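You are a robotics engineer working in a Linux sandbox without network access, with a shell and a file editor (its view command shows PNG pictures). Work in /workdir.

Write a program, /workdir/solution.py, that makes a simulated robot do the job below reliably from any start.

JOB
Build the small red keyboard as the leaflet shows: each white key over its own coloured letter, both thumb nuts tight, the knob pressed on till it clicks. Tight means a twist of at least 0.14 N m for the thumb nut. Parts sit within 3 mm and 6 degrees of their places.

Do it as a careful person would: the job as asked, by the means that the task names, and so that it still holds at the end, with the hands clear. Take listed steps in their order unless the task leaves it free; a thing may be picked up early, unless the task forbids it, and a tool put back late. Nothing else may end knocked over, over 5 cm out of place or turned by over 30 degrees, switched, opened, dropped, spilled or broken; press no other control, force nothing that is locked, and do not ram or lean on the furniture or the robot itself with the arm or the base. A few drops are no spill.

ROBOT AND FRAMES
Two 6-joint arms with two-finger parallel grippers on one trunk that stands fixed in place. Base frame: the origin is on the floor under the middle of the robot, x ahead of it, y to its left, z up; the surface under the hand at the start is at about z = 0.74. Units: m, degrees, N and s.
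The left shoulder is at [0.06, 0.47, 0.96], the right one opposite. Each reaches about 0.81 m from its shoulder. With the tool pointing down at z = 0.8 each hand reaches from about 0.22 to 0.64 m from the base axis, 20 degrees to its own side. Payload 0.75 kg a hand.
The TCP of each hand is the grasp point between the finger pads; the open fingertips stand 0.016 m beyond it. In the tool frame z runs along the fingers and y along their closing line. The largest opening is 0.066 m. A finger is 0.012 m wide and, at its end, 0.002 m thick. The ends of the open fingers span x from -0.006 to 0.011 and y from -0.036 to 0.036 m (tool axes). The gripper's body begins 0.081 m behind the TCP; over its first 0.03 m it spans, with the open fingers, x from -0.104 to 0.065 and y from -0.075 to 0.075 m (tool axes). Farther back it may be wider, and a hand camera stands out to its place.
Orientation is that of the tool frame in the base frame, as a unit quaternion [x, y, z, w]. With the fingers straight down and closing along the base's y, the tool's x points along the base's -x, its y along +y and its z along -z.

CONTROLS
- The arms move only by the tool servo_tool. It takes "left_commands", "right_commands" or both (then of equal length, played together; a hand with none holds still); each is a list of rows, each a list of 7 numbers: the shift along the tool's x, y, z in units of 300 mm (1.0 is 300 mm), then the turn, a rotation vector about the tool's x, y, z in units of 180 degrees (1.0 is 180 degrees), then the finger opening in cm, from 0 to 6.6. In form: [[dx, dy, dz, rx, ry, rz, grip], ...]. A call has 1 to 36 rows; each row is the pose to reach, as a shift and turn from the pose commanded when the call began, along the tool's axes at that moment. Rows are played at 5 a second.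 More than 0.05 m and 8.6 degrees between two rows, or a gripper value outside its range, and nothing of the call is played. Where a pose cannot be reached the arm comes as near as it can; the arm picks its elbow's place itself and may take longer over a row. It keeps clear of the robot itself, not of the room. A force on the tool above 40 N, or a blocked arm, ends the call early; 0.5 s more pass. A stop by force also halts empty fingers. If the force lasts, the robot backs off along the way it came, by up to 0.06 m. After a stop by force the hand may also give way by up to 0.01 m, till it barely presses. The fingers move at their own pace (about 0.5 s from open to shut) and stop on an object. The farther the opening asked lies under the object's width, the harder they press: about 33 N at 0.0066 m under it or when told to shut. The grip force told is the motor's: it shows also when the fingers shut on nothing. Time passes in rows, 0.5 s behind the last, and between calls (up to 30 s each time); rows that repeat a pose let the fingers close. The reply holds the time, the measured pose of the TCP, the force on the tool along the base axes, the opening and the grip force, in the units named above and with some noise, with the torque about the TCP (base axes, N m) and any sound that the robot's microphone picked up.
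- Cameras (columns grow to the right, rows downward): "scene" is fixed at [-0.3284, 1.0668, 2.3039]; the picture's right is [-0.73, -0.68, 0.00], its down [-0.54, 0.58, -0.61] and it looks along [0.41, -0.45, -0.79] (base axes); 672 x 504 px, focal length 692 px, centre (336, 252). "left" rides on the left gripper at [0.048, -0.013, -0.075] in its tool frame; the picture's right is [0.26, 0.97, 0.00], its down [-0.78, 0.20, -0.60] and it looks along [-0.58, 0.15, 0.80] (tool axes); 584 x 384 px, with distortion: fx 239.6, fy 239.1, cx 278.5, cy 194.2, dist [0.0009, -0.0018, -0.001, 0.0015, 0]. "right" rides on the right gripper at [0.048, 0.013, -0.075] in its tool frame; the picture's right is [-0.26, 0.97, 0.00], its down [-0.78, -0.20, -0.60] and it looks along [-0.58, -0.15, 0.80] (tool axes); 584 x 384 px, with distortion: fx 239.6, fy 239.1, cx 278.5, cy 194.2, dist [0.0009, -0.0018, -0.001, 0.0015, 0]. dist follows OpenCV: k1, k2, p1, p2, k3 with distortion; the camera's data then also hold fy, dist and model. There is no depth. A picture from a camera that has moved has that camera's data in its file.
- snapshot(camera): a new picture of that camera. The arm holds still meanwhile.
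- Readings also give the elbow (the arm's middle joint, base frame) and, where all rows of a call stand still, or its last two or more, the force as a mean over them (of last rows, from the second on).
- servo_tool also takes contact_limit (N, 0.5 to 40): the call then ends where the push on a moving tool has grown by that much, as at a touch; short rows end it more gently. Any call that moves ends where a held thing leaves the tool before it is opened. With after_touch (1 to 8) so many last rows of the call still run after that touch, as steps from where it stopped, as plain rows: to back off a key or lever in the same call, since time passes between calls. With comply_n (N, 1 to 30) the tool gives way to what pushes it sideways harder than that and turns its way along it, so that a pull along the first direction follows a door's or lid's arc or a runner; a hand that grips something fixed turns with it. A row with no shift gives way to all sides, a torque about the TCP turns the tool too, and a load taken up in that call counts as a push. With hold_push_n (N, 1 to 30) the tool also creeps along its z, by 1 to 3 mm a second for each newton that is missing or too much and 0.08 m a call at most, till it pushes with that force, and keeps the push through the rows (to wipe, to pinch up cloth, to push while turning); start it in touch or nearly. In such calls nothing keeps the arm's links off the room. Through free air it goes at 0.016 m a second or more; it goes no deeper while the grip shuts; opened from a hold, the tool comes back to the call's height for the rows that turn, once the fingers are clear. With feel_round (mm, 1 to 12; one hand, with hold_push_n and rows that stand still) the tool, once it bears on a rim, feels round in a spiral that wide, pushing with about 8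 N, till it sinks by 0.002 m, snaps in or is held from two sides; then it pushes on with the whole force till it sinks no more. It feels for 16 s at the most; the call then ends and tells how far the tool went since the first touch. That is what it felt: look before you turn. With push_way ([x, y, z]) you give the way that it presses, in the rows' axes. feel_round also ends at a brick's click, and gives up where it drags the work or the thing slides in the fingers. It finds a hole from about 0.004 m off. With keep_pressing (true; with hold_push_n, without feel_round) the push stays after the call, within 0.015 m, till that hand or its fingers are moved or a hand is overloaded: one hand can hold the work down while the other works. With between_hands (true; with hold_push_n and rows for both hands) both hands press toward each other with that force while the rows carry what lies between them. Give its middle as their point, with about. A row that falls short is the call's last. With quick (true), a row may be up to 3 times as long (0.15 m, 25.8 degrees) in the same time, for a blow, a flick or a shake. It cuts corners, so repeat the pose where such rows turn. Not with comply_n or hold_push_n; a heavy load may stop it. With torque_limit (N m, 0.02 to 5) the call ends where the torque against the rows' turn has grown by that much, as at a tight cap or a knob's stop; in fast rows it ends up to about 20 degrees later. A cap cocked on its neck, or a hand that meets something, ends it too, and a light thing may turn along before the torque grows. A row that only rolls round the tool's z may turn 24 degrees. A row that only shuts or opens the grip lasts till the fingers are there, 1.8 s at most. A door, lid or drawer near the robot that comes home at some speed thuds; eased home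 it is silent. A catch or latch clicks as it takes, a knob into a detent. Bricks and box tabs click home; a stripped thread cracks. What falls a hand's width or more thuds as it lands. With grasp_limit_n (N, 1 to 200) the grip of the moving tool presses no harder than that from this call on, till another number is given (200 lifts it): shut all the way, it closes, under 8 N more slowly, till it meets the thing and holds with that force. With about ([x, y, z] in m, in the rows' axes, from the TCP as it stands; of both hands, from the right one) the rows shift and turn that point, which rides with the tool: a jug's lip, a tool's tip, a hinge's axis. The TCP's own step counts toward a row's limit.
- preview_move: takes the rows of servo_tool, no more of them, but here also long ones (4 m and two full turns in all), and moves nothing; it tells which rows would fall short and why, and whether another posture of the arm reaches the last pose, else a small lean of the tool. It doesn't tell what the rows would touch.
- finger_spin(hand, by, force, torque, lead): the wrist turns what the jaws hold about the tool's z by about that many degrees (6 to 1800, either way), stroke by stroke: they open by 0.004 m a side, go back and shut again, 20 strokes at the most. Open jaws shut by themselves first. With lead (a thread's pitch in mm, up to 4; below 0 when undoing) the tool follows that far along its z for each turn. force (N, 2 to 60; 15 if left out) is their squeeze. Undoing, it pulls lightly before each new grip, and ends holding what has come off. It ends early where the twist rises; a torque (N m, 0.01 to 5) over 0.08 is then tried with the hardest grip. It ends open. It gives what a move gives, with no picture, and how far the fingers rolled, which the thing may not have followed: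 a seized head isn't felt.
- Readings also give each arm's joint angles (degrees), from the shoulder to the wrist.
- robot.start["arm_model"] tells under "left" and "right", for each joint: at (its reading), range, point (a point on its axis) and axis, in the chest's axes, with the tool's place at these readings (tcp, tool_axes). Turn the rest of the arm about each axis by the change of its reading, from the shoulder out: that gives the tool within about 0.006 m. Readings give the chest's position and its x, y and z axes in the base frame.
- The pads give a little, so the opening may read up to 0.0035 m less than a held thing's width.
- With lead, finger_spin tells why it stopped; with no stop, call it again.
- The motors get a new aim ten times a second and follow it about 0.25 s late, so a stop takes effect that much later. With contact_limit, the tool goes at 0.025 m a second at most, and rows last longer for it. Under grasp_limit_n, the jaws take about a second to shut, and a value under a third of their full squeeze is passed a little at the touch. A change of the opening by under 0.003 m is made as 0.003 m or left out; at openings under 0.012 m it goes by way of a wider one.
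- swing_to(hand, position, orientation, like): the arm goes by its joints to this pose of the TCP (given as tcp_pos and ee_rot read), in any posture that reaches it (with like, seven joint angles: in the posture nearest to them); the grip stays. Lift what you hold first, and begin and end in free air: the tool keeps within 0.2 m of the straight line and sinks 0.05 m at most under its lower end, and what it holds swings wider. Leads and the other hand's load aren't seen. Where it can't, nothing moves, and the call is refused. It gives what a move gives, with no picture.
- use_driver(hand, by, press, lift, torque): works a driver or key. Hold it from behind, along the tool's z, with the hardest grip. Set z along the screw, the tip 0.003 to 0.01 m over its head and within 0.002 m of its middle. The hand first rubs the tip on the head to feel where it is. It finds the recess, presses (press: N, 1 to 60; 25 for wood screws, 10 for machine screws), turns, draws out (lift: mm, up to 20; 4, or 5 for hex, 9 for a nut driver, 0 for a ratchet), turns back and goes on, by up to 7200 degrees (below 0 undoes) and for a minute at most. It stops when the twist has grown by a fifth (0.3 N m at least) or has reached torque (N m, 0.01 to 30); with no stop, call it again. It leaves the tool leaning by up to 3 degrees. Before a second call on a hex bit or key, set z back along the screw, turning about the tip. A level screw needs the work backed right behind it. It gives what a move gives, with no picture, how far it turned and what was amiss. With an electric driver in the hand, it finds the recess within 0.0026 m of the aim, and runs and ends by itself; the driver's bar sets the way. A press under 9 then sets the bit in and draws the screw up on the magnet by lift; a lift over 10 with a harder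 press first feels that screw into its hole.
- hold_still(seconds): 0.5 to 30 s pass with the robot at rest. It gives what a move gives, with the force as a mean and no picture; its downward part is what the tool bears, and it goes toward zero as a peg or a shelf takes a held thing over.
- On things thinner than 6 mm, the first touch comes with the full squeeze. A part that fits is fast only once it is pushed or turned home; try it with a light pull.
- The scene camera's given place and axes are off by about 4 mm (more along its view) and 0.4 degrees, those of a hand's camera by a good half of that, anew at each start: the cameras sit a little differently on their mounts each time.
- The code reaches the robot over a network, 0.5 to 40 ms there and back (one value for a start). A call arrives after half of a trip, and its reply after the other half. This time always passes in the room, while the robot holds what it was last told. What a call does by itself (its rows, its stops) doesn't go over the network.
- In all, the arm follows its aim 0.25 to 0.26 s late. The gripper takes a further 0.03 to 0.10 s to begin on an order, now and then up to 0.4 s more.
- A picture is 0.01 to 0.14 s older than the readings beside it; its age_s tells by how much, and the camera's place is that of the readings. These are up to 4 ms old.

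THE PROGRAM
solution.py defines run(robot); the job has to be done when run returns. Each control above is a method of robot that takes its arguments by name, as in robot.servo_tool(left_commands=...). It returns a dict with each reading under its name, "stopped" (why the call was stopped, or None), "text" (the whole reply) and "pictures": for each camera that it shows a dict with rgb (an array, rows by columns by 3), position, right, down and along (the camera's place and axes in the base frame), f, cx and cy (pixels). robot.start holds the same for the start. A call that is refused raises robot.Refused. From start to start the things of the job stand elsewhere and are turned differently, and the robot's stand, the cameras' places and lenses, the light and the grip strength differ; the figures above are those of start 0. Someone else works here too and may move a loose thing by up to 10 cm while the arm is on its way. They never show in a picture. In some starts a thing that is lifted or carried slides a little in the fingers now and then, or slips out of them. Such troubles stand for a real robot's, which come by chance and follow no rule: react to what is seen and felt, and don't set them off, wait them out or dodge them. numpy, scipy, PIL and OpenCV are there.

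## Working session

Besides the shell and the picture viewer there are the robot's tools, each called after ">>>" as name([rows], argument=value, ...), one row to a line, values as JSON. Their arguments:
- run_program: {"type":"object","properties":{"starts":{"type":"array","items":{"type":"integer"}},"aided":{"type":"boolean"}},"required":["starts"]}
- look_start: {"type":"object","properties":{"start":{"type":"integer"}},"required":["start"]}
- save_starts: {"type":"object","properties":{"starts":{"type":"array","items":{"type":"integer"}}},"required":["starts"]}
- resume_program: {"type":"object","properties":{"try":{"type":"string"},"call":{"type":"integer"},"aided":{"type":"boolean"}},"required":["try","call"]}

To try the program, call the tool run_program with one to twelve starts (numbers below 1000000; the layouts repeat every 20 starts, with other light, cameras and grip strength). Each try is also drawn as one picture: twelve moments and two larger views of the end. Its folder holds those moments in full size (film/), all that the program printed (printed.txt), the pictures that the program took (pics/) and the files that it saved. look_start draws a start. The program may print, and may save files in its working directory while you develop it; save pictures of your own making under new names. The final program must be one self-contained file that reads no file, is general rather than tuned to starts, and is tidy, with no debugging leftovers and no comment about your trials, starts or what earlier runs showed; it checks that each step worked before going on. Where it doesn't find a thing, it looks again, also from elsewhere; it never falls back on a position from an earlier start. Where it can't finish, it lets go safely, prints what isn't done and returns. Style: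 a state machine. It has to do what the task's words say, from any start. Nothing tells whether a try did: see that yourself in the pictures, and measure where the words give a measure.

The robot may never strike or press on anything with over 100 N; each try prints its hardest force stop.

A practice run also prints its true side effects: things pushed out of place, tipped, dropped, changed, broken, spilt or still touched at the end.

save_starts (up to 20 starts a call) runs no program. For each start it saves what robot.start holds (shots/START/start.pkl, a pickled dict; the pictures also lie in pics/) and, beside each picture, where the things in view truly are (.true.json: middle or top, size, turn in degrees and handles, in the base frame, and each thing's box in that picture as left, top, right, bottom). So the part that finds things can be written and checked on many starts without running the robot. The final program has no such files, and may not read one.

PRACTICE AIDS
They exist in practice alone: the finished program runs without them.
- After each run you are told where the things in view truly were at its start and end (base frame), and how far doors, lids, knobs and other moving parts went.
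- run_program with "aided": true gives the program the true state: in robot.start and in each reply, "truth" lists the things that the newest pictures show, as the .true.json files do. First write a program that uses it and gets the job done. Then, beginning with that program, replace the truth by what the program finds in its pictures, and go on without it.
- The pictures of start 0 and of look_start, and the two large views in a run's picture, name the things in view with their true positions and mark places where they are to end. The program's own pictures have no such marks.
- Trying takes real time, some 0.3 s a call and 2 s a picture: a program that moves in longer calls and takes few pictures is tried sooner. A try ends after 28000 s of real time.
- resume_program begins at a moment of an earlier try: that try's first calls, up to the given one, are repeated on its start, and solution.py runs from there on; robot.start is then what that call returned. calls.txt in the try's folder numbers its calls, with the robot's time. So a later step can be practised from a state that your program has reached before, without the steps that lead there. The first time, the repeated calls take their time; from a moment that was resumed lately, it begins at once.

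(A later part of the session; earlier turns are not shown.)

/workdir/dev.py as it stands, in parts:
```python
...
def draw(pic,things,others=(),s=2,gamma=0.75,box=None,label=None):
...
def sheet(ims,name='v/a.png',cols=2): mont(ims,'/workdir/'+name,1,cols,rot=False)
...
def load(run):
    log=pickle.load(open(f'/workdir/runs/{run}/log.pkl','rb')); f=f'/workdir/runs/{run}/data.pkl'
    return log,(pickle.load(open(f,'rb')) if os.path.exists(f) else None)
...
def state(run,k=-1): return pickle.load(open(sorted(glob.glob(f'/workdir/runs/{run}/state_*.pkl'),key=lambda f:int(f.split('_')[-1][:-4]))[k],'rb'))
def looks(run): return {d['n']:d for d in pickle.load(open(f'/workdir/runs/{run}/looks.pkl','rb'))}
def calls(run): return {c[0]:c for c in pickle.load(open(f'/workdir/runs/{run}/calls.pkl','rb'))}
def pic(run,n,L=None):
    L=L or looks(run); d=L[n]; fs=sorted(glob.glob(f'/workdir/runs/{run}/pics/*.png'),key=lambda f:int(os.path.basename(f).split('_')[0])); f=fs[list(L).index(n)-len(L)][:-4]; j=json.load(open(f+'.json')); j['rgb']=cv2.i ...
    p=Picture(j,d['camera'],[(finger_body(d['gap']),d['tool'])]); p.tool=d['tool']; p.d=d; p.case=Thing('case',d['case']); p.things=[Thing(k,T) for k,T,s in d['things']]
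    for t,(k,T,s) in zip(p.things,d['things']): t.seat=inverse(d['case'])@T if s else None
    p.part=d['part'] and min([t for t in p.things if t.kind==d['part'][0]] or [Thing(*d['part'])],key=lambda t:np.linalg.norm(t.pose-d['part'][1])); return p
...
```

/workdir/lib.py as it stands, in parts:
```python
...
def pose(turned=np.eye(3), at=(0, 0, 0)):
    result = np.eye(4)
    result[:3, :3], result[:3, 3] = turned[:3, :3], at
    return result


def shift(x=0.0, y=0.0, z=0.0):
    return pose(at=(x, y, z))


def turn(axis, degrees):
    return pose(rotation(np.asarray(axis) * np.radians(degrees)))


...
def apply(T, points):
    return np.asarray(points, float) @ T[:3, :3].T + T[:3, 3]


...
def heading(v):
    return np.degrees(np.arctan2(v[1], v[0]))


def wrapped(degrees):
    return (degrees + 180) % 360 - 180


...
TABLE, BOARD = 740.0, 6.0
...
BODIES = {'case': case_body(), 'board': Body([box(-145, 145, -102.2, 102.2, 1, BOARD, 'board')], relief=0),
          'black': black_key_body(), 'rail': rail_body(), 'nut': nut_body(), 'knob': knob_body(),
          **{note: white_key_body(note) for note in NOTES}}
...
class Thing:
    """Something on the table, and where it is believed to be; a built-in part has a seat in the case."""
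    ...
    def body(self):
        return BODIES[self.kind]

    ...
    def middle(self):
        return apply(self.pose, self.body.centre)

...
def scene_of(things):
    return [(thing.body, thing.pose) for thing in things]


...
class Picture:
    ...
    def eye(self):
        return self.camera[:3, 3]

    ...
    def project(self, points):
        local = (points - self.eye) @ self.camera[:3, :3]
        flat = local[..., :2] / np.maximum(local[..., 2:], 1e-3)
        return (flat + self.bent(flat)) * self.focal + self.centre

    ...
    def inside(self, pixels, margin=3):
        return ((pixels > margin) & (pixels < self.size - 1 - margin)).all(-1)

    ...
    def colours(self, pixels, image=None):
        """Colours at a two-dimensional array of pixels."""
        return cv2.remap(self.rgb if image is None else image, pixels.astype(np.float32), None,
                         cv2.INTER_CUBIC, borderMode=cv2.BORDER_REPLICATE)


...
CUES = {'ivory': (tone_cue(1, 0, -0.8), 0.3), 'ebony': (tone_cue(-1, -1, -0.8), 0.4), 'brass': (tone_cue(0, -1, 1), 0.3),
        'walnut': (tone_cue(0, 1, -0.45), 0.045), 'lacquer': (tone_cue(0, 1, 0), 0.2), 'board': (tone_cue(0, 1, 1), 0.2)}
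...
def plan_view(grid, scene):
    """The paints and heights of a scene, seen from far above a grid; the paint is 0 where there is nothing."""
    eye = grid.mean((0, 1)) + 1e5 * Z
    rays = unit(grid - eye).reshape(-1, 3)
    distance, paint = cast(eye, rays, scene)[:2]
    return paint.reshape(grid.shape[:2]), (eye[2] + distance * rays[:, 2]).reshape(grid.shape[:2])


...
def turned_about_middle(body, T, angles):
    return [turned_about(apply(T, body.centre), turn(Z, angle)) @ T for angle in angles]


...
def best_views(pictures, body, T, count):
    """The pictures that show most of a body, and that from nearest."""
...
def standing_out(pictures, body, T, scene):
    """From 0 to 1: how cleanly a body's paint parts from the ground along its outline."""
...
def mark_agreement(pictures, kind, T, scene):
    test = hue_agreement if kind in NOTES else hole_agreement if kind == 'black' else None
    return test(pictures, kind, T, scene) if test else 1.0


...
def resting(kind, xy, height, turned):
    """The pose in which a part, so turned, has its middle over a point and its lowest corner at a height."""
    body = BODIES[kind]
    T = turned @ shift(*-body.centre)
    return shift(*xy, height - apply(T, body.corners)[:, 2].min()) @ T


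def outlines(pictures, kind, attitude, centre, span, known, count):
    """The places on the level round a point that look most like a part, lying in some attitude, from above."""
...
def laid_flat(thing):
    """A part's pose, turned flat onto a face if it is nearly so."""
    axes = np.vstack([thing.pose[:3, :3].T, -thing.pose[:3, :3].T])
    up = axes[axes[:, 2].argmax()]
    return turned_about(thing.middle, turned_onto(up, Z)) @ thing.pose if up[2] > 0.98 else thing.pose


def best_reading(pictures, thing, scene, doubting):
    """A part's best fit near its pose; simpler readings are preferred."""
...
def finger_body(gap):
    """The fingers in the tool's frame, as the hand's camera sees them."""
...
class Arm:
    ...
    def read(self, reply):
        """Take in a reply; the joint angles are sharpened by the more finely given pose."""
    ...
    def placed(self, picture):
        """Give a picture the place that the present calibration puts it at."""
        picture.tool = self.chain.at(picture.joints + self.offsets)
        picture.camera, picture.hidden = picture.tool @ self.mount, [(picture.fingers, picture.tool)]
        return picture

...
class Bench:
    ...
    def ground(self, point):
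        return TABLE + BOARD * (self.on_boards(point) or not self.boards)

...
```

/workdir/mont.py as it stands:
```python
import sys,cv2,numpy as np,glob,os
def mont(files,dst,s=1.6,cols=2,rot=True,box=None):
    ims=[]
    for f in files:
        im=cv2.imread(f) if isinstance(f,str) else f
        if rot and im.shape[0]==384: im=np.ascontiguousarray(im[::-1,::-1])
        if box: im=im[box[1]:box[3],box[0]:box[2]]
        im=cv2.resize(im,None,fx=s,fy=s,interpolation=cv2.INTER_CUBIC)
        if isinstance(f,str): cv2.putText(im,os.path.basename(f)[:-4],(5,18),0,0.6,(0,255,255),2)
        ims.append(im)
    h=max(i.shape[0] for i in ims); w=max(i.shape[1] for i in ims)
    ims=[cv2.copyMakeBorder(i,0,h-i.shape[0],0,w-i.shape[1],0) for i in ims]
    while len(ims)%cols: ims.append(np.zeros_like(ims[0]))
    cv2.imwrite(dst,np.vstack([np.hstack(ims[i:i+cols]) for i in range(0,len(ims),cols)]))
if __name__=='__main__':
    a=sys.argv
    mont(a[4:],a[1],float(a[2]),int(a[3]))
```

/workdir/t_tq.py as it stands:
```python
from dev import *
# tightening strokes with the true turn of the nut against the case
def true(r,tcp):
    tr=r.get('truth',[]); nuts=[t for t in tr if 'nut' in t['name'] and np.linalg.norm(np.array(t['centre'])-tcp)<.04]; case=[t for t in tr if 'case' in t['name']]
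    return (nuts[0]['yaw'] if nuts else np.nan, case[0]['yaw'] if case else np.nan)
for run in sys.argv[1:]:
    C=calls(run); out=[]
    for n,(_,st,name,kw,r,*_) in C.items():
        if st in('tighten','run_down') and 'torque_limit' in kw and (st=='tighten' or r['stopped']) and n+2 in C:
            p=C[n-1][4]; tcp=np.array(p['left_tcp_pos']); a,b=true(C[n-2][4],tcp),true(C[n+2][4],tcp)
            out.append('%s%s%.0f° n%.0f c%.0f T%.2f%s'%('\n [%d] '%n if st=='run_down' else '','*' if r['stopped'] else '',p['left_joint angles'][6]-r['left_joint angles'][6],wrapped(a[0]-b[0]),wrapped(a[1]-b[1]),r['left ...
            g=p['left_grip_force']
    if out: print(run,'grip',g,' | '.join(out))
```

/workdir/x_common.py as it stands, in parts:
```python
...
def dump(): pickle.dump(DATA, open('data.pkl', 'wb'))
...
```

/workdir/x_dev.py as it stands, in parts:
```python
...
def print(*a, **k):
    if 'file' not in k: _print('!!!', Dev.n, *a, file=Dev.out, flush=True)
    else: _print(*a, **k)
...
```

```bash
cd /workdir; export OMP_NUM_THREADS=1 OPENBLAS_NUM_THREADS=1; cat > t_a.py <<'E'
from dev import *
run='032_start166'; L=looks(run)
ns=[n for n in L if L[n]['state']=='survey' and L[n]['side']=='right']
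P=[pic(run,n,L) for n in ns]
b,_=state(run,1); B=b.bench
for p,n in zip(P,ns):
    pass
T=shift(494,55,746)@turn(Z,66)
ims=[draw(p,[(BODIES['black'],T)],s=1.2,label=n) for p,n in zip(P,ns)]
sheet(ims,cols=2)
E
python t_a.py; ls runs/032_start166 | head -30
```

```text
calls.pkl
calls.txt
dev.txt
film
film.png
looks.pkl
pics
printed.txt
solution.py
state_102.pkl
state_114.pkl
state_137.pkl
state_153.pkl
state_180.pkl
state_196.pkl
state_216.pkl
state_239.pkl
state_259.pkl
state_278.pkl
state_296.pkl
state_318.pkl
state_335.pkl
state_358.pkl
state_370.pkl
state_393.pkl
state_421.pkl
state_441.pkl
state_463.pkl
state_474.pkl
state_48.pkl
```

View /workdir/v/a.png

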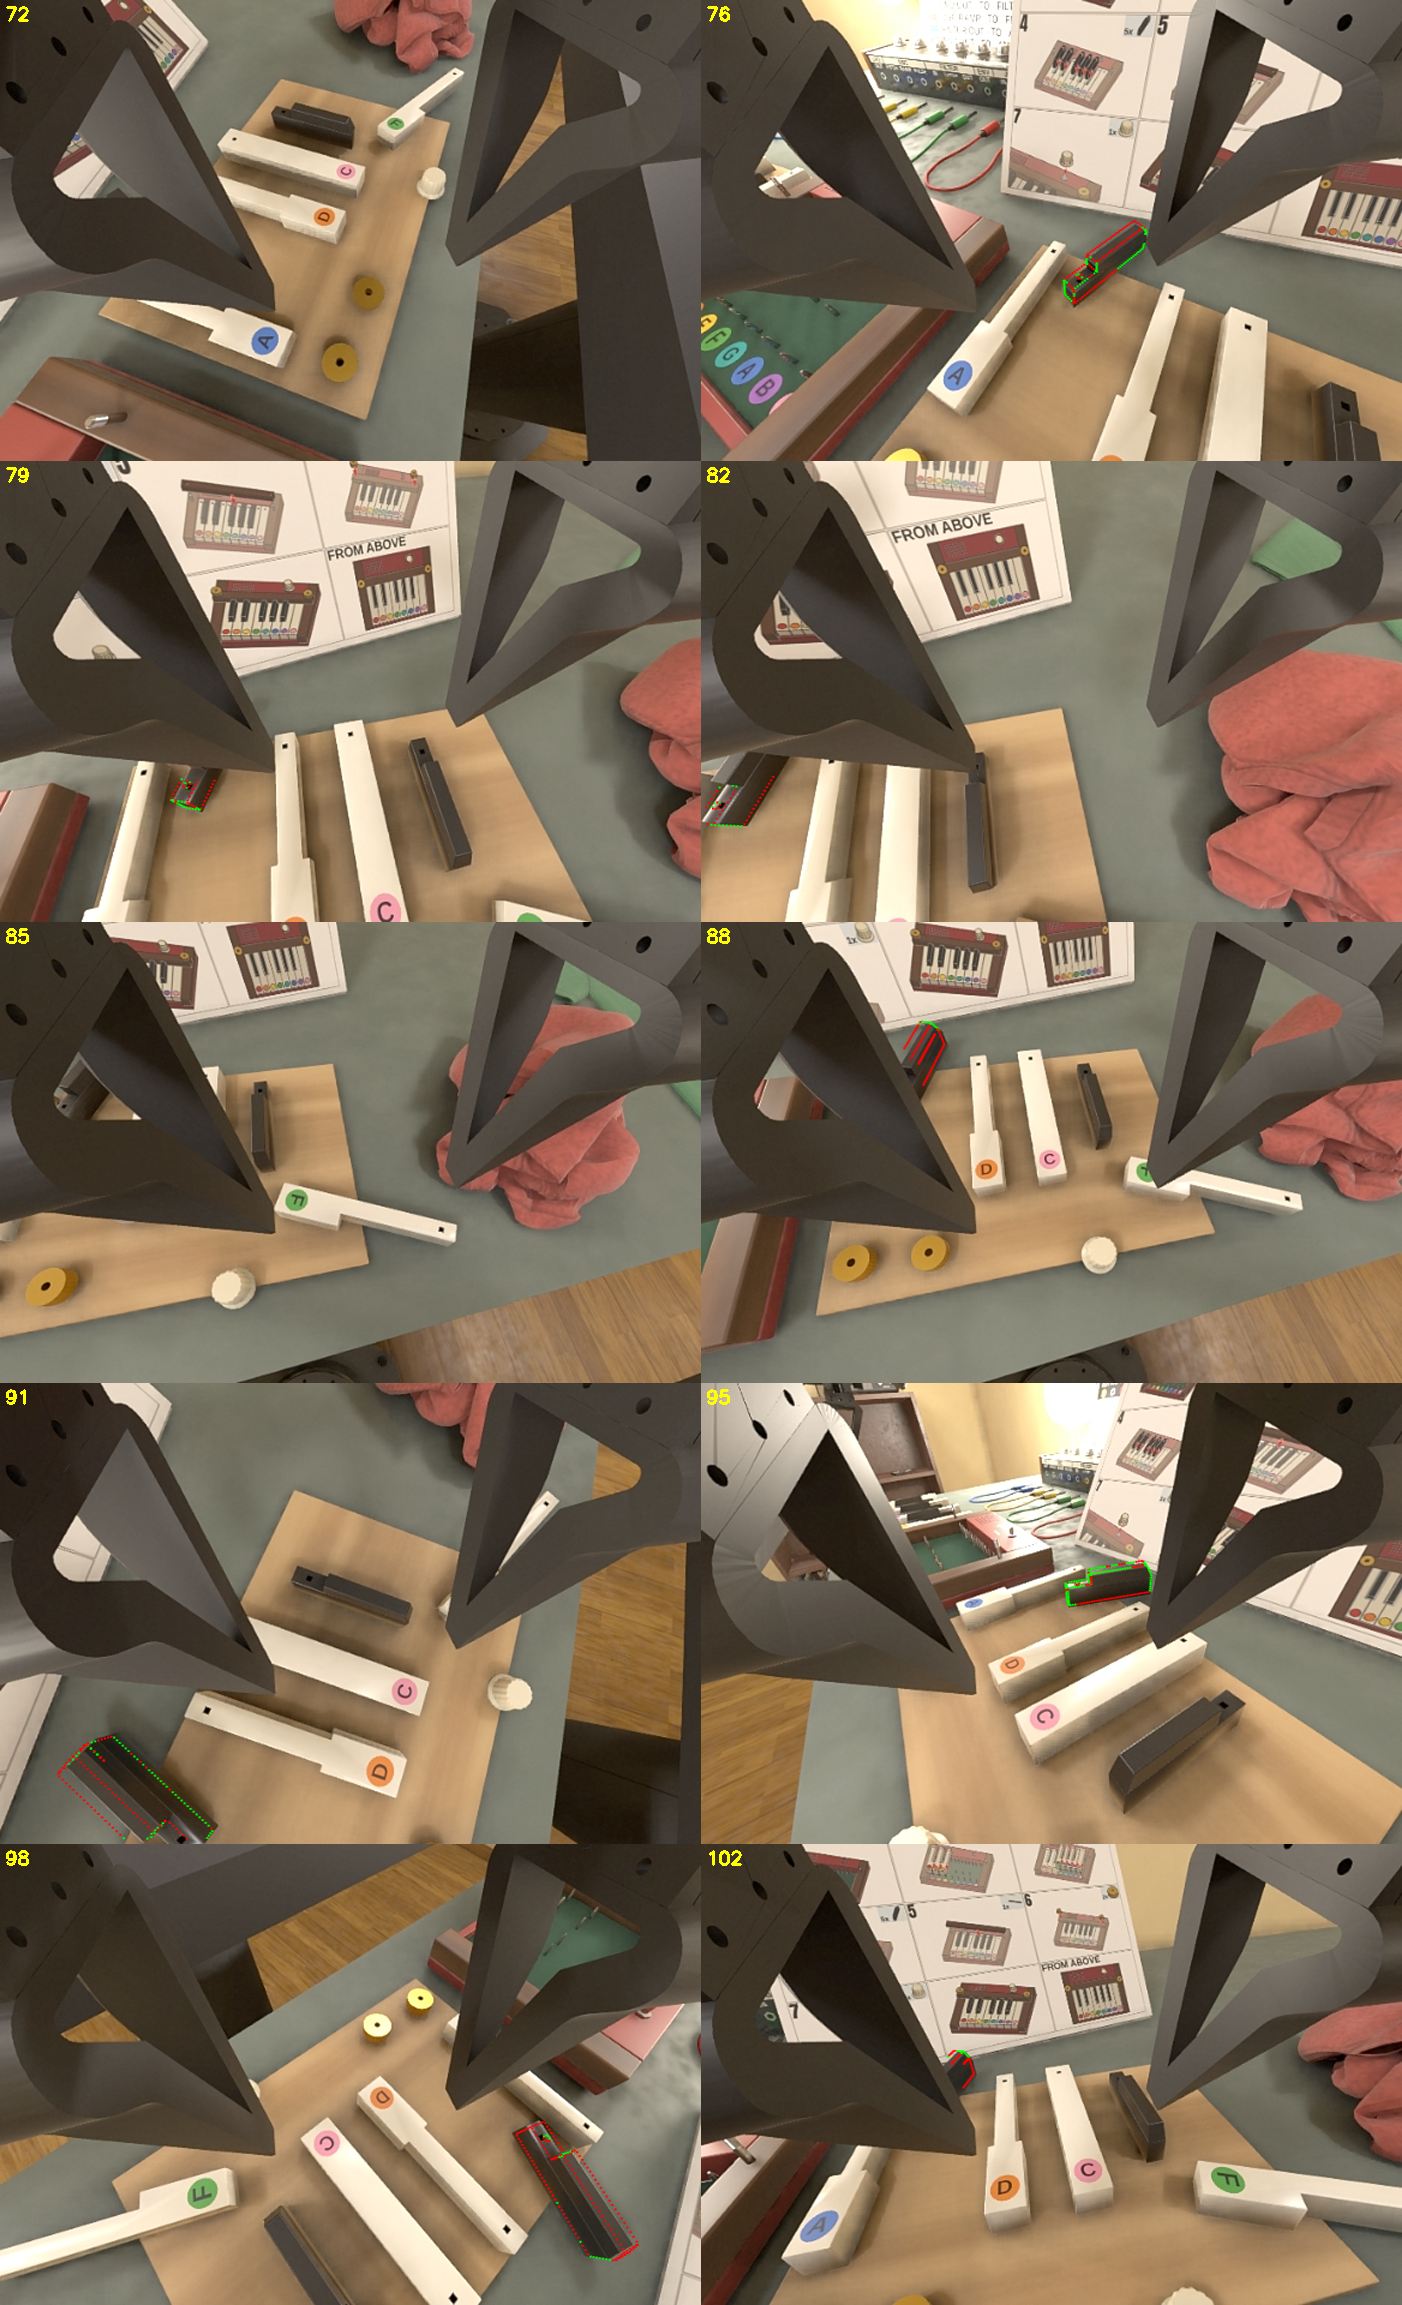

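```bash
cd /workdir; export OMP_NUM_THREADS=1 OPENBLAS_NUM_THREADS=1; cat > t_a.py <<'E'
from dev import *
run='032_start166'; L=looks(run)
b,_=state(run,1); B=b.bench
print([t.pose[:3,3] for t in B.boards])
def test(ns,known,replace):
    P=[pic(run,n,L) for n in ns]
    if replace:
        C=calls(run)
        for p,n in zip(P,ns):
            B.right.read(C[n-1][4]); p.joints=B.right.joints; p.fingers=finger_body(B.right.gap); B.right.placed(p)
    centre=apply(B.case.pose,(320,0,BOARD)); scene=scene_of(known)
    for rough in outlines(P,'black',np.eye(4),centre,220,known,14):
        under=plan_view(apply(rough.pose,rough.body.core)[None],scene)[1]
        height=max(B.ground(rough.middle),np.sort(under[0])[int(.7*under.size)])
        rough.pose=resting('black',rough.middle[:2],height,pose(rough.pose))
        r=best_reading(P,rough,scene,True); V=best_views(P,rough.body,r.pose,3)
        print(rough.middle,heading(rough.pose[:3,0]),'mark %.2f'%mark_agreement(P,'black',rough.pose,scene),'-> %.2f'%r.score,apply(r.pose,rough.body.centre),'%.0f'%heading(r.pose[:3,0]),'so %.2f mark %.2f'%(standing_out(V,rough.body,r.pose,scene),mark_agreement(V,'black',r.pose,scene)),[ns[P.index(v)] for v in V])
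    T=Thing('black',shift(494,55,746)@turn(Z,66)); r=best_reading(P,T,scene,True); V=best_views(P,T.body,r.pose,3)
    print('true',r.score,apply(r.pose,T.body.centre),heading(r.pose[:3,0]),standing_out(V,T.body,r.pose,scene),mark_agreement(V,'black',r.pose,scene),[ns[P.index(v)] for v in V])
    return P,r,V
P,r,V=test([n for n in L if L[n]['state']=='survey' and L[n]['side']=='right'],[t for t in B.things if t.kind!='black']+[B.case],True)
sheet([draw(p,[(BODIES['black'],r.pose)],s=1.5) for p in V],cols=2)
b,_=state(run,-1); B=b.bench
ns=[n for n in L if L[n]['state']=='search' and L[n]['side']=='right']; print(ns)
test([n for n in ns if n<675],[t for t in B.things if t.kind!='black' or t.seat is not None]+[B.case],False)
E
python t_a.py
```

```text
[array([382.6 , 569.51, 740.  ]), array([391.73, -20.25, 740.  ])]
[410.86 -94.7  761.55] 90.0 mark 0.74 -> 0.78 [416.08 -95.17 760.99] -93 so 1.00 mark 1.00 [95, 91, 79]
[ 170.86 -164.7   755.55] 180.0 mark 0.67 -> 0.00 [ 176.84 -166.53  754.45] -179 so 0.00 mark 0.65 [91, 88, 72]
[596.86 -32.7  755.55] -105.0 mark 0.85 -> 0.14 [613.04 -33.87 756.82] -101 so 0.37 mark 0.85 [79, 102, 88]
[ 584.86 -128.7   755.55] 10.0 mark 0.76 -> 0.00 [ 584.35 -124.35  753.83] 7 so 0.00 mark 0.64 [82, 79, 76]
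[488.86  41.3  761.55] -109.99999999999999 mark 0.80 -> 0.21 [488.26  43.38 761.04] 67 so 0.66 mark 0.65 [91, 98, 76]
[524.86 105.3  755.55] 5.0 mark 0.78 -> 0.04 [531.94  96.49 755.33] 6 so 0.28 mark 0.60 [76, 98, 95]
[192.86 -44.7  755.55] -45.000000000000014 mark 0.68 -> 0.07 [196.06 -41.25 754.61] 136 so 0.23 mark 1.00 [91, 98, 72]
[ 228.86 -132.7   755.55] -14.999999999999996 mark 1.00 -> 0.10 [ 226.39 -136.3   755.95] -0 so 0.42 mark 0.65 [88, 85, 91]
[ 370.86 -220.7   755.55] -170.0 mark 0.72 -> 0.03 [ 368.47 -228.18  756.67] -163 so 0.24 mark 0.85 [82, 85, 91]
[394.86  79.3  761.55] -90.00000000000001 mark 0.70 -> 0.12 [395.56  77.32 761.97] 88 so 0.50 mark 0.76 [76, 95, 102]
[284.86  47.3  755.55] -5.000000000000009 mark 0.60 -> 0.05 [295.27  49.06 753.22] -2 so 0.32 mark 0.66 [72, 88, 98]
[ 308.86 -228.7   755.55] -10.000000000000002 mark 0.82 -> 0.10 [ 311.31 -225.09  756.34] -10 so 0.47 mark 0.72 [85, 88, 72]
[238.86  85.3  755.55] -5.000000000000009 mark 0.85 -> 0.10 [233.77  81.18 761.51] -178 so 0.38 mark 0.68 [72, 98, 95]
[ 408.86 -168.7   755.55] -90.00000000000001 mark 0.65 -> 0.06 [ 406.85 -169.46  761.65] -93 so 0.41 mark 0.58 [82, 91, 79]
true 0.5243189919571017 [492.75  53.33 760.49] 66.04320413303277 0.697739793616968 1 [91, 76, 98]
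[634, 638, 641, 644, 647, 650, 653, 657, 660, 664, 704, 708, 711, 714, 717, 720, 723, 727, 730, 734, 788, 791, 794, 797, 800, 803, 807, 811, 814, 818, 861, 864, 867, 870, 873, 876, 879, 883, 886, 890]
[ 170.39 -198.26  755.55] 0.0 mark 0.64 -> 0.00 [ 175.83 -196.9   754.01] -2 so 0.00 mark 0.70 [653, 650, 660]
[596.39 -32.26 755.55] -109.99999999999999 mark 0.85 -> 0.16 [601.92 -31.1  754.76] 75 so 0.45 mark 0.81 [641, 664, 650]
[544.39  37.74 755.55] 5.0 mark 0.59 -> 0.08 [545.34  35.2  759.12] -174 so 0.34 mark 0.85 [653, 660, 638]
[218.39 -36.26 755.55] 135.0 mark 1.00 -> 0.11 [213.56 -38.78 755.5 ] -53 so 0.40 mark 1.00 [653, 634, 650]
[488.39  41.74 761.55] -114.99999999999997 mark 0.64 -> 0.19 [487.41  42.36 762.35] 66 so 0.57 mark 0.63 [653, 660, 641]
[ 596.39 -170.26  755.55] -90.00000000000001 mark 0.85 -> 0.08 [ 599.86 -171.09  751.91] -95 so 0.26 mark 0.85 [644, 647, 650]
[524.39 119.74 755.55] -175.00000000000003 mark 0.59 -> 0.05 [528.94 110.32 756.17] -173 so 0.34 mark 0.90 [660, 638, 634]
[240.39  87.74 755.55] 0.0 mark 0.93 -> 0.07 [238.01  80.13 752.64] 180 so 0.31 mark 0.69 [634, 660, 657]
[ 370.39 -222.26  755.55] -170.0 mark 0.75 -> 0.03 [ 367.72 -209.49  756.63] -174 so 0.19 mark 0.87 [644, 664, 641]
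[ 232.39 -122.26  755.55] 165.0 mark 1.00 -> 0.11 [ 230.83 -125.17  754.23] 178 so 0.43 mark 0.75 [650, 647, 653]
[ 312.39 -228.26  755.55] 165.0 mark 0.61 -> 0.02 [ 316.13 -228.67  755.68] 167 so 0.15 mark 0.60 [647, 650, 664]
[548.39 -72.26 755.55] 10.0 mark 0.62 -> 0.05 [558.53 -73.71 752.88] -170 so 0.28 mark 0.70 [641, 638, 657]
[ 400.39 -168.26  755.55] -90.00000000000001 mark 0.63 -> 0.11 [ 395.44 -169.53  760.62] -93 so 0.43 mark 0.60 [644, 641, 647]
[286.39  57.74 755.55] -5.000000000000009 mark 0.61 -> 0.05 [286.64  61.02 754.66] -3 so 0.43 mark 0.59 [650, 634, 660]
true 0.5547885923451356 [492.07  52.54 761.78] 65.85193497178861 0.758741988440851 1 [653, 660, 641]
```

```bash
cd /workdir; export OMP_NUM_THREADS=1 OPENBLAS_NUM_THREADS=1; cat >> dev.py <<'E'
def survey_of(run):
    """bench after the survey, its areas, and the true parts"""
    L=looks(run); C=calls(run); b,_=state(run,1); B=b.bench; areas=[]
    for arm,side in zip(B.arms,(-1,1)):
        ns=[n for n in L if L[n]['state']=='survey' and L[n]['side']==arm.side]; P=[pic(run,n,L) for n in ns]
        for p,n in zip(P,ns):
            arm.read(C[n-1][4]); p.joints=arm.joints; p.fingers=finger_body(arm.gap); p.n=n; arm.placed(p)
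        areas.append((P,apply(B.case.pose,(320*side,0,BOARD)),220))
    true={}
    for n in L:
        if L[n]['state']=='survey':
            for t in C[n][4].get('truth',[]): true[tuple(np.round(np.array(t['centre'])*100))]=t
    return B,areas,list(true.values())
E
cat > t_a.py <<'E'
from dev import *
B,areas,true=survey_of('032_start166')
for t in true: print(t)
E
python t_a.py | cut -c1-250; ls runs/*/state_48.pkl | wc -l; ls -d runs/029* runs/028* runs/027*
```

```text
{'name': 'small keyboard case', 'centre': [0.393, 0.271, 0.77], 'size': [0.24, 0.195, 0.06], 'yaw': -92.0, 'tilt': 0, 'foot_top_z': [0.74, 0.799]}
{'name': 'piano key', 'centre': [0.406, 0.613, 0.756], 'size': [0.022, 0.135, 0.02], 'yaw': -89.0, 'tilt': 0, 'foot_top_z': [0.746, 0.766]}
{'name': 'piano key', 'centre': [0.423, 0.005, 0.756], 'size': [0.022, 0.135, 0.02], 'yaw': -92.0, 'tilt': 0, 'foot_top_z': [0.746, 0.766]}
{'name': 'piano key', 'centre': [0.41, 0.449, 0.756], 'size': [0.022, 0.135, 0.02], 'yaw': -89.0, 'tilt': 0, 'foot_top_z': [0.746, 0.766]}
{'name': 'piano key', 'centre': [0.316, -0.163, 0.756], 'size': [0.022, 0.135, 0.02], 'yaw': 153.0, 'tilt': 0, 'foot_top_z': [0.746, 0.766]}
{'name': 'piano key', 'centre': [0.4, 0.727, 0.754], 'size': [0.022, 0.135, 0.02], 'yaw': 98.0, 'tilt': 13, 'foot_top_z': [0.74, 0.768]}
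{'name': 'piano key', 'centre': [0.427, 0.103, 0.756], 'size': [0.022, 0.135, 0.02], 'yaw': -92.0, 'tilt': 0, 'foot_top_z': [0.746, 0.766]}
{'name': 'piano key', 'centre': [0.408, 0.531, 0.756], 'size': [0.022, 0.135, 0.02], 'yaw': -89.0, 'tilt': 0, 'foot_top_z': [0.746, 0.766]}
{'name': 'wide piano key', 'centre': [0.421, -0.045, 0.756], 'size': [0.022, 0.135, 0.02], 'yaw': -92.0, 'tilt': 0, 'foot_top_z': [0.746, 0.766]}
{'name': 'piano key', 'centre': [0.405, 0.654, 0.762], 'size': [0.012, 0.085, 0.032], 'yaw': -89.0, 'tilt': 0, 'foot_top_z': [0.746, 0.777]}
{'name': 'piano key', 'centre': [0.407, 0.572, 0.762], 'size': [0.012, 0.085, 0.032], 'yaw': -89.0, 'tilt': 0, 'foot_top_z': [0.746, 0.777]}
{'name': 'piano key', 'centre': [0.409, 0.49, 0.762], 'size': [0.012, 0.085, 0.032], 'yaw': -89.0, 'tilt': 0, 'foot_top_z': [0.746, 0.777]}
{'name': 'piano key', 'centre': [0.494, 0.055, 0.762], 'size': [0.012, 0.085, 0.032], 'yaw': 66.0, 'tilt': 0, 'foot_top_z': [0.746, 0.778]}
{'name': 'piano key', 'centre': [0.419, -0.094, 0.762], 'size': [0.012, 0.085, 0.032], 'yaw': -92.0, 'tilt': 0, 'foot_top_z': [0.746, 0.777]}
{'name': 'key rail', 'centre': [0.296, 0.57, 0.753], 'size': [0.238, 0.022, 0.014], 'yaw': -89.0, 'tilt': 0, 'foot_top_z': [0.746, 0.76]}
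{'name': 'thumb nut', 'centre': [0.319, 0.053, 0.752], 'size': [0.022, 0.022, 0.013], 'yaw': -43.0, 'tilt': 0, 'foot_top_z': [0.746, 0.759]}
{'name': 'thumb nut', 'centre': [0.324, 0.103, 0.752], 'size': [0.022, 0.022, 0.013], 'yaw': 143.0, 'tilt': 0, 'foot_top_z': [0.746, 0.759]}
9
runs/027_start0
runs/027_start1
runs/027_start2
runs/027_start3
runs/027_start4
runs/027_start7
runs/028_start7
runs/029_start100
runs/029_start101
runs/029_start105
runs/029_start106
runs/029_start108
runs/029_start109
runs/029_start112
runs/029_start113
runs/029_start115
runs/029_start116
runs/029_start117
runs/029_start119
```

```bash
cd /workdir; export OMP_NUM_THREADS=1 OPENBLAS_NUM_THREADS=1; cat > t_cache.py <<'E'
from dev import *
os.makedirs('cache',exist_ok=True)
for run in sys.argv[1:]:
    try: B,areas,true=survey_of(run)
    except Exception as e: print(run,repr(e)); continue
    for P,_,_ in areas:
        for p in P: p.clear(); p.rgb=p.rgb.astype('u1'); p.things=p.part=p.d=p.case=None
    B.sightings=[]
    pickle.dump((B,areas,true),open(f'cache/{run}.pkl','wb')); print(run,len(true),end='; ')
E
python t_cache.py $(cd runs; ls -d 029* 03*) ; du -sh cache
cat > t_b.py <<'E'
from dev import *
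import lib
def make(dp,cp,q):
    def flat(pictures,grid):
        cs,ws=[],[]
        for picture in pictures:
            pixels, sight = picture.project(grid), grid - picture.eye
            distance = np.linalg.norm(sight, axis=-1); cos=-sight[...,2]/distance
            clear = picture.colours(pixels / 4, picture.clear()) > 0.9
            ws.append((clear & picture.inside(pixels, 1) & (cos>0.5)) * (200 / distance) ** dp*cos.clip(0)**cp); cs.append(picture.colours(pixels))
        cs,ws=np.array(cs),np.array(ws); total=ws.sum(0)
        if q is None: return (cs*ws[...,None]).sum(0)/(total[...,None]+1e-9),total>0
        c=CUES['ebony'][0](cs); o=np.argsort(c,axis=0); cum=np.cumsum(np.take_along_axis(ws,o,0),0); k=(cum<q*total).sum(0).clip(0,len(ws)-1)
        i=np.take_along_axis(o,k[None],0)[0]; return np.take_along_axis(cs,i[None,...,None],0)[0],total>0
    return flat
V={'cur':make(4,0,None),'d2c8':make(2,8,None),'d0c12':make(0,12,None),'q30':make(2,2,0.3),'q30c6':make(2,6,0.3),'q15':make(1,2,0.15)}
res={v:[] for v in V}
for f in sorted(glob.glob('cache/*.pkl'))[int(sys.argv[1])::2]:
    B,areas,true=pickle.load(open(f,'rb')); known=[t for t in B.things if t.kind!='black']+[B.case]
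    bl=[t for t in true if t['size'][1]==0.085]
    for P,centre,span in areas:
        for v,fl in V.items():
            lib.flattened=fl; R=outlines(P,'black',np.eye(4),centre,span,known,14)
            for t in bl:
                c=np.array(t['centre'])*1000
                if np.abs(c-centre)[:2].max()>span: continue
                d=[np.linalg.norm((r.middle-c)[:2]) for r in R]; i=int(np.argmin(d)); e=turn(Z,-t['yaw'])[:2,:2]@(R[i].middle-c)[:2]
                res[v].append((f[6:-4],c,i,abs(e[0]),abs(e[1]),abs(wrapped(2*(heading(R[i].pose[:3,0])-t['yaw']))/2)))
pickle.dump(res,open(f'v/res{sys.argv[1]}.pkl','wb'))
E
(python t_b.py 0 & python t_b.py 1; wait); python - <<'E'
import pickle,numpy as np
np.set_printoptions(precision=1,suppress=True)
a,b=[pickle.load(open(f'/workdir/v/res{i}.pkl','rb')) for i in (0,1)]
for v in a:
    r=a[v]+b[v]; m=np.array([x[2:] for x in r]); print(v,len(r),'rank>=4:',(m[:,0]>=4).sum(),'across',np.percentile(m[:,1],[50,90,97,100]),'along',np.percentile(m[:,2],[50,90,97,100]),'ang',np.percentile(m[:,3],[50,90,97,100]))
E
```

```text
029_start100 16; 029_start101 16; 029_start105 16; 029_start106 17; 029_start108 16; 029_start109 16; 029_start112 17; 029_start113 16; 029_start115 16; 029_start116 16; 029_start117 16; 029_start119 17; 030_start120 17; 030_start122 17; 030_start123 17; 030_start124 17; 030_start127 16; 030_start128 16; 030_start131 17; 030_start134 16; 031_start140 17; 031_start142 16; 031_start143 17; 031_start144 16; 031_start147 16; 031_start152 16; 031_start154 16; 031_start158 16; 032_start163 16; 032_start165 16; 032_start166 17; 032_start168 17; 032_start169 16; 032_start171 16; 032_start172 16; 032_start174 16; 032_start175 16; 032_start176 17; 032_start178 16; 032_start179 16; 450M	cache
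cur 200 rank>=4: 12 across [ 2.2  5.4  7.5 14.6] along [ 8.3 13.2 16.  21.4] ang [2.  4.1 8.  9. ]
d2c8 200 rank>=4: 14 across [ 2.3  5.4  7.5 15.4] along [ 6.5 12.  13.8 19.9] ang [2. 5. 8. 9.]
d0c12 200 rank>=4: 18 across [ 2.4  5.6  7.8 17. ] along [ 6.1 12.  13.6 19.9] ang [2.  5.  6.1 9. ]
q30 200 rank>=4: 21 across [ 2.3  6.   7.2 61.8] along [ 7.6 14.  17.6 73.7] ang [ 2.  5.  9. 79.]
q30c6 200 rank>=4: 24 across [ 2.3  5.9  7.5 17.2] along [ 5.5 13.  16.  19.9] ang [ 2.   5.1  9.  10. ]
q15 200 rank>=4: 28 across [ 2.1  6.1  7.3 12.8] along [ 8.6 19.1 21.4 27.8] ang [ 1.  5.  9. 19.]
```

```bash
cd /workdir; export OMP_NUM_THREADS=1 OPENBLAS_NUM_THREADS=1; cat > t_b.py <<'E'
from dev import *
import lib
def again(P,thing,scene):
    starts=[shift(x,y)@T for x,y in product((-10,0,10),repeat=2) for T in turned_about_middle(thing.body,laid_flat(thing),[0,180])]
    return max((best_reading(P,Thing(thing.kind,T),scene,False) for T in starts),key=lambda f:f.score)
out=[]
for f in sorted(glob.glob('cache/*.pkl'))[int(sys.argv[1])::2]:
    B,areas,true=pickle.load(open(f,'rb')); known=[t for t in B.things if t.kind!='black']+[B.case]; scene=scene_of(known)
    bl=np.array([np.r_[np.array(t['centre'])*1000,t['yaw']] for t in true if t['size'][1]==0.085])
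    for P,centre,span in areas:
        for rough in outlines(P,'black',np.eye(4),centre,span,known,10):
            under=plan_view(apply(rough.pose,rough.body.core)[None],scene)[1]
            height=max(B.ground(rough.middle),np.sort(under[0])[int(.7*under.size)])
            rough.pose=resting('black',rough.middle[:2],height,pose(rough.pose))
            if abs(height-centre[2])>19: continue
            t0=time.time(); r=best_reading(P,rough,scene,True); t1=time.time()
            r2=again(P,Thing('black',r.pose),scene) if .1<r.score<.72 else r; t2=time.time()
            def err(r):
                m=apply(r.pose,rough.body.centre); i=np.linalg.norm(bl[:,:2]-m[:2],axis=1).argmin(); return np.linalg.norm(bl[i,:2]-m[:2]),abs(wrapped(heading(r.pose[:3,0])-bl[i,3]))
            out.append((f[6:-4],*rough.middle,r.score,*err(r),r2.score,*err(r2),t1-t0,t2-t1))
pickle.dump(out,open(f'v/res{sys.argv[1]}.pkl','wb'))
E
time (python t_b.py 0 & python t_b.py 1; wait); cat > t_c.py <<'E'
import pickle,numpy as np
np.set_printoptions(precision=2,suppress=True,linewidth=170)
r=sum([pickle.load(open(f'/workdir/v/res{i}.pkl','rb')) for i in (0,1)],[]); m=np.array([x[1:] for x in r])
tr=m[:,4]<25
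print(tr.sum(),'true first',np.percentile(m[tr,3],[0,1,3,10,50]),'again',np.percentile(np.maximum(m[tr,3],m[tr,6]),[0,1,3,10,50]))
print((~tr).sum(),'false first',np.percentile(m[~tr,3],[50,80,90,97,99,100]),'again',np.percentile(m[~tr,6],[50,80,90,97,99,100]))
print('time',m[:,-2].mean(),m[m[:,-1]>.01,-1].mean())
for x in r:
    if (x[5]<25 and (x[4]<.55 or x[6]>20 or x[5]>7)) or (x[5]>25 and x[7]>.33): print(x[0],np.array(x[1:-2]))
E
python t_c.py
```

```text
Still running in the background as job /tmp/bash_jobs.1000/ceb0b79e147a (pid 10844).
```

```bash
cd /workdir; export OMP_NUM_THREADS=1 OPENBLAS_NUM_THREADS=1; python t_tq.py $(cd runs; ls -d 032_*); sed -n '/CHOOSE knob/,$p' runs/032_start165/dev.txt | cut -c1-170 | tail -75
```

```text
032_start163 grip 32.7 
 [729] *188° n-169 c0 T-0.12 | 14° n1 c0 T0.28 | 15° n3 c0 T0.19 | 14° n3 c0 T0.32 | 15° n0 c0 T0.10 | *4° n1 c0 T-0.10 | 11° n0 c0 T0.26 | 
 [856] *186° nnan c0 T-0.17 | 14° nnan c0 T0.23 | 14° nnan c0 T0.21 | 14° nnan c0 T0.36 | 15° nnan c0 T0.12 | *4° nnan c0 T-0.13 | 11° nnan c0 T0.23
032_start165 grip 32.5 
 [877] *183° n-174 c0 T-0.25 | 15° n4 c0 T0.19 | 14° n3 c0 T0.17 | 13° n4 c0 T0.40 | 14° n0 c0 T0.21 | *2° n0 c0 T-0.08 | 11° n1 c-1 T0.25 | 
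 [1048] *194° nnan c0 T-0.20 | 15° nnan c0 T0.18 | 14° nnan c0 T0.35 | 14° nnan c0 T0.11 | 14° nnan c0 T0.26 | *12° nnan c0 T-0.13 | 11° nnan c-1 T0.21
032_start168 grip 33.0 
 [879] *177° n-180 c0 T-0.19 | 14° n9 c0 T0.38 | 14° n1 c0 T0.16 | 14° n5 c0 T0.37 | 14° n0 c0 T0.23 | *1° n0 c0 T-0.11 | 11° n1 c0 T0.37 | 
 [1010] *226° n-131 c0 T-0.22 | 14° n11 c0 T0.35 | 14° n2 c1 T0.28 | 14° n0 c0 T0.20 | 14° n4 c0 T0.38 | *2° n0 c0 T-0.22 | 11° n2 c0 T0.27
032_start169 grip 33.2 
 [739] *191° nnan c0 T-0.20 | 15° nnan c0 T0.28 | 14° nnan c0 T0.22 | 14° nnan c0 T0.37 | 14° nnan c0 T0.32 | *1° nnan c0 T-0.15 | 11° nnan c0 T0.39 | 
 [854] *183° n179 c1 T-0.22 | 14° n9 c0 T0.24 | 14° n6 c0 T0.31 | 14° n1 c0 T0.16 | 14° n4 c0 T0.36 | *20° n1 c0 T-0.08 | 11° n1 c0 T0.32
032_start171 grip 32.0 
 [685] *188° n-175 c0 T-0.27 | 14° n11 c0 T0.35 | 14° n1 c0 T0.28 | 14° n2 c0 T0.30 | 14° n2 c0 T0.52 | *2° n1 c0 T-0.07 | 11° n1 c0 T0.35 | 
 [791] *181° nnan c0 T-0.26 | 14° nnan c0 T0.29 | 14° nnan c0 T0.39 | 14° nnan c0 T0.35 | 15° nnan c0 T0.28 | *5° nnan c0 T-0.06 | 11° nnan c0 T0.22
032_start172 grip 27.2 
 [771] *196° n-175 c1 T-0.20 | 14° n0 c-1 T0.18 | 14° n3 c0 T0.35 | 14° n0 c0 T0.27 | 14° n1 c0 T0.16 | *9° n1 c1 T-0.18 | 11° n0 c0 T0.14 | 
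 [904] *200° nnan c0 T-0.12 | 14° nnan c0 T0.19 | 14° nnan c0 T0.34 | 14° nnan c0 T0.29 | 15° nnan c0 T0.10 | *6° nnan c0 T-0.14 | 11° nnan c0 T0.21
032_start174 grip 32.6 
 [744] *178° n177 c0 T-0.19 | 14° n6 c0 T0.13 | 14° n9 c0 T0.30 | 14° n1 c-1 T0.18 | 14° n2 c0 T0.32 | *14° n0 c1 T-0.19 | 11° n1 c0 T0.23 | 
 [880] *178° nnan c0 T-0.19 | 14° nnan c0 T0.26 | 14° nnan c0 T0.28 | 14° nnan c0 T0.22 | 14° nnan c0 T0.35 | *2° nnan c0 T-0.30 | 12° nnan c0 T0.30
032_start175 grip 32.9 
 [1016] *172° n171 c0 T-0.19 | 15° n6 c0 T0.18 | 14° n13 c0 T0.39 | 14° n1 c0 T0.24 | 14° n2 c0 T0.44 | *11° n1 c0 T-0.03 | 11° n1 c0 T0.24 | 
 [1164] *184° nnan c0 T-0.18 | 14° nnan c0 T0.33 | 14° nnan c0 T0.26 | 14° nnan c0 T0.35 | 14° nnan c0 T0.21 | *2° nnan c0 T-0.26 | 11° nnan c0 T0.23
032_start176 grip 26.8 
 [866] *205° n-168 c0 T-0.29 | 14° n8 c0 T0.30 | 14° n1 c0 T0.17 | 15° n1 c0 T0.19 | 14° n1 c0 T0.23 | 23° n0 c1 T0.20 | 24° n2 c0 T0.07 | 
 [919] *11° n0 c0 T-0.16 | 15° n0 c0 T0.25 | 14° n0 c0 T0.23 | 15° n1 c0 T0.24 | 15° n0 c0 T0.23 | 24° n1 c0 T0.18 | *6° n1 c0 T-0.18 | 10° n0 c0 T0.37 | 
 [1034] *189° nnan c0 T-0.26 | 14° nnan c0 T0.31 | 14° nnan c0 T0.21 | 14° nnan c0 T0.29 | 14° nnan c0 T0.27 | 23° nnan c0 T0.27 | 23° nnan c0 T0.19 | 
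 [1103] *14° nnan c0 T-0.20 | 14° nnan c0 T0.24 | 14° nnan c0 T0.24 | 14° nnan c0 T0.33 | 14° nnan c0 T0.22 | 24° nnan c0 T0.18 | 23° nnan c0 T0.24 | 
 [1162] *15° nnan c0 T-0.21 | 15° nnan c0 T0.10 | 14° nnan c0 T0.32 | 14° nnan c0 T0.39 | 15° nnan c0 T0.08 | *6° nnan c0 T-0.07 | 11° nnan c0 T0.21
032_start178 grip 32.8 
 [832] *183° n-180 c0 T-0.15 | 14° n9 c0 T0.22 | 14° n4 c0 T0.33 | 15° n1 c0 T0.14 | 14° n4 c0 T0.28 | *21° n1 c0 T-0.07 | 11° n1 c0 T0.23 | 
 [986] *203° nnan c0 T-0.19 | 14° nnan c0 T0.17 | 14° nnan c0 T0.33 | 14° nnan c0 T0.17 | 14° nnan c0 T0.26 | *10° nnan c0 T-0.15 | 11° nnan c0 T0.15
032_start179 grip 24.2 
 [783] *177° n179 c0 T-0.16 | 14° n11 c0 T0.27 | 14° n1 c0 T0.20 | 14° n4 c0 T0.27 | 15° n1 c0 T0.16 | 24° n1 c0 T0.08 | *8° n1 c0 T-0.13 | 11° n0 c0 T0.26 | 
 [890] *180° nnan c0 T-0.13 | 14° nnan c0 T0.15 | 14° nnan c0 T0.28 | 15° nnan c0 T0.18 | 14° nnan c0 T0.18 | *19° nnan c0 T-0.07 | 11° nnan c0 T0.24
1108 CHOOSE knob
    plan knob [ 546.9 -301.7  747.9] tilt 0 right cost 5.6 tips [ 0.  -2.   7.5] pitch 30 open 34 rest [354.6 -20.  746. ] tilt 0
1108 INSPECT
    [1112] seen 0.80/42 [-0.2  0.3  0.2  0.1  0.   0.1]
    plan knob [ 546.6 -301.4  748.2] tilt 0 right cost 5.6 tips [ 0.  -2.   7.5] pitch 30 open 34 rest [354.6 -20.  746. ] tilt 0
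1112 PICK
    [1117] hover 0.75/48 [-0.6  0.2  1.2  0.1  0.5 -0. ]
    settle 2 calls 0.29
    gap 19.2 at [ 1.7 -0.5  0.  -0.2  0.   0.3]
1122 SET_DOWN
    [1130] see_load 0.82/32 [-0.4 -0.4 -0.8  1.6 -1.   0.4]
    held True [ 1.1 -0.9 -1.  -1.1  1.6 -0.1]
1134 CHOOSE knob
    plan knob [354.6 -20.  755.8] tilt 0 left cost 0.1 tips [0. 0. 7.] pitch 0 open 34 
1134 INSPECT
    [1140] seen 0.72/49 [  1.9  -1.   -1.2  -0.4  -1.6 -59.9]
    plan knob [353.1 -21.1 754.6] tilt 2 left cost 0.2 tips [0. 0. 7.] pitch 0 open 34 
1140 PICK
    [1144] hover 0.75/60 [ 0.2 -0.1  0.7  0.1 -0.1 -0. ]
    settle 4 calls 0.57
    gap 19.8 at [-0.1  0.1 -0.4 -0.1  0.2 -0. ]
1151 ALIGN
    [1156] see_load 0.72/45 [ 0.2 -0.1 -1.5 -2.7 -0.  -0.1]
    held True [ 1.1  0.2 -1.8 -0.  -2.7 -0.1]
    [1156] follow_case 0.71/688 [-0.8  1.1 -0.1 -0.  -0.1 -0.1]
    settle 6 calls 0.61
1162 PRESS
    off seat [2.6 7.4]
    off seat [7.6 7. ]
    off seat [7.6 7. ]
    [1167] see_load 0.73/45 [-0.2  0.3 -0.2  0.1  0.5 -0.1]
    held True [ 1.3  0.3 -2.1  0.5 -2.6 -0.1]
    off seat [8.7 6.8]
!!! 1167 press: the knob has not clicked
1167 RECOVER
1168 ALIGN
    [1173] see_load 0.70/45 [ 0.1 -0.3  0.2 -0.4  0.  -0.1]
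    held True [ 1.2  0.3 -1.9  0.5 -3.  -0.2]
    [1173] follow_case 0.74/708 [-0.3 -0.2 -0.3 -0.  -0.1  0. ]
    settle 13 calls 0.50
1186 PRESS
    off seat [1.7 7.5]
    off seat [2.4 5.3]
    off seat [5.7 2.8]
    [1192] see_load 0.70/45 [-0.  -3.3  4.2 -3.8  1.8 -0.1]
    held True [-0.7  1.   2.2  2.3 -6.8 -0.3]
    off seat [2.7 7. ]
    off seat [2.7 7. ]
!!! 1192 press: the knob has not clicked
1192 RECOVER
1193 ALIGN
    [1198] see_load 0.68/48 [ 0.  -0.7  1.4  3.1  1.5  0.2]
    held True [-2.4  1.5  3.8  3.8 -3.7 -0.3]
    [1198] follow_case 0.73/643 [ 0.3  0.2 -0.3 -0.1 -0.1  0. ]
    settle 12 calls 0.31
1210 PRESS
    off seat [1.4 9.5]
    off seat [1.5 8.7]
    off seat [0.8 1. ]
      [1214] snap 
    [1217] see_load 0.75/48 [ 0.2  0.8  0.2  5.7 -1.4  0.3]
    held True [-3.4  1.2  4.2  2.4  2.  -0.1]
    off seat [0.9 0.4]
1219 CHECK
    [1223] follow_case 0.77/715 [-0.   0.  -0.4 -0.  -0.1  0.1]
    [1223] seen_in_seat 0.80/51 [-0.  -0.1  0.1  1.4 -0.  -0. ]
    off seat [0.1 0.1]
    off seat [0.1 0.1]
1223 CHOOSE
1223 FINISH
!!! 1224 The keyboard is built.
```

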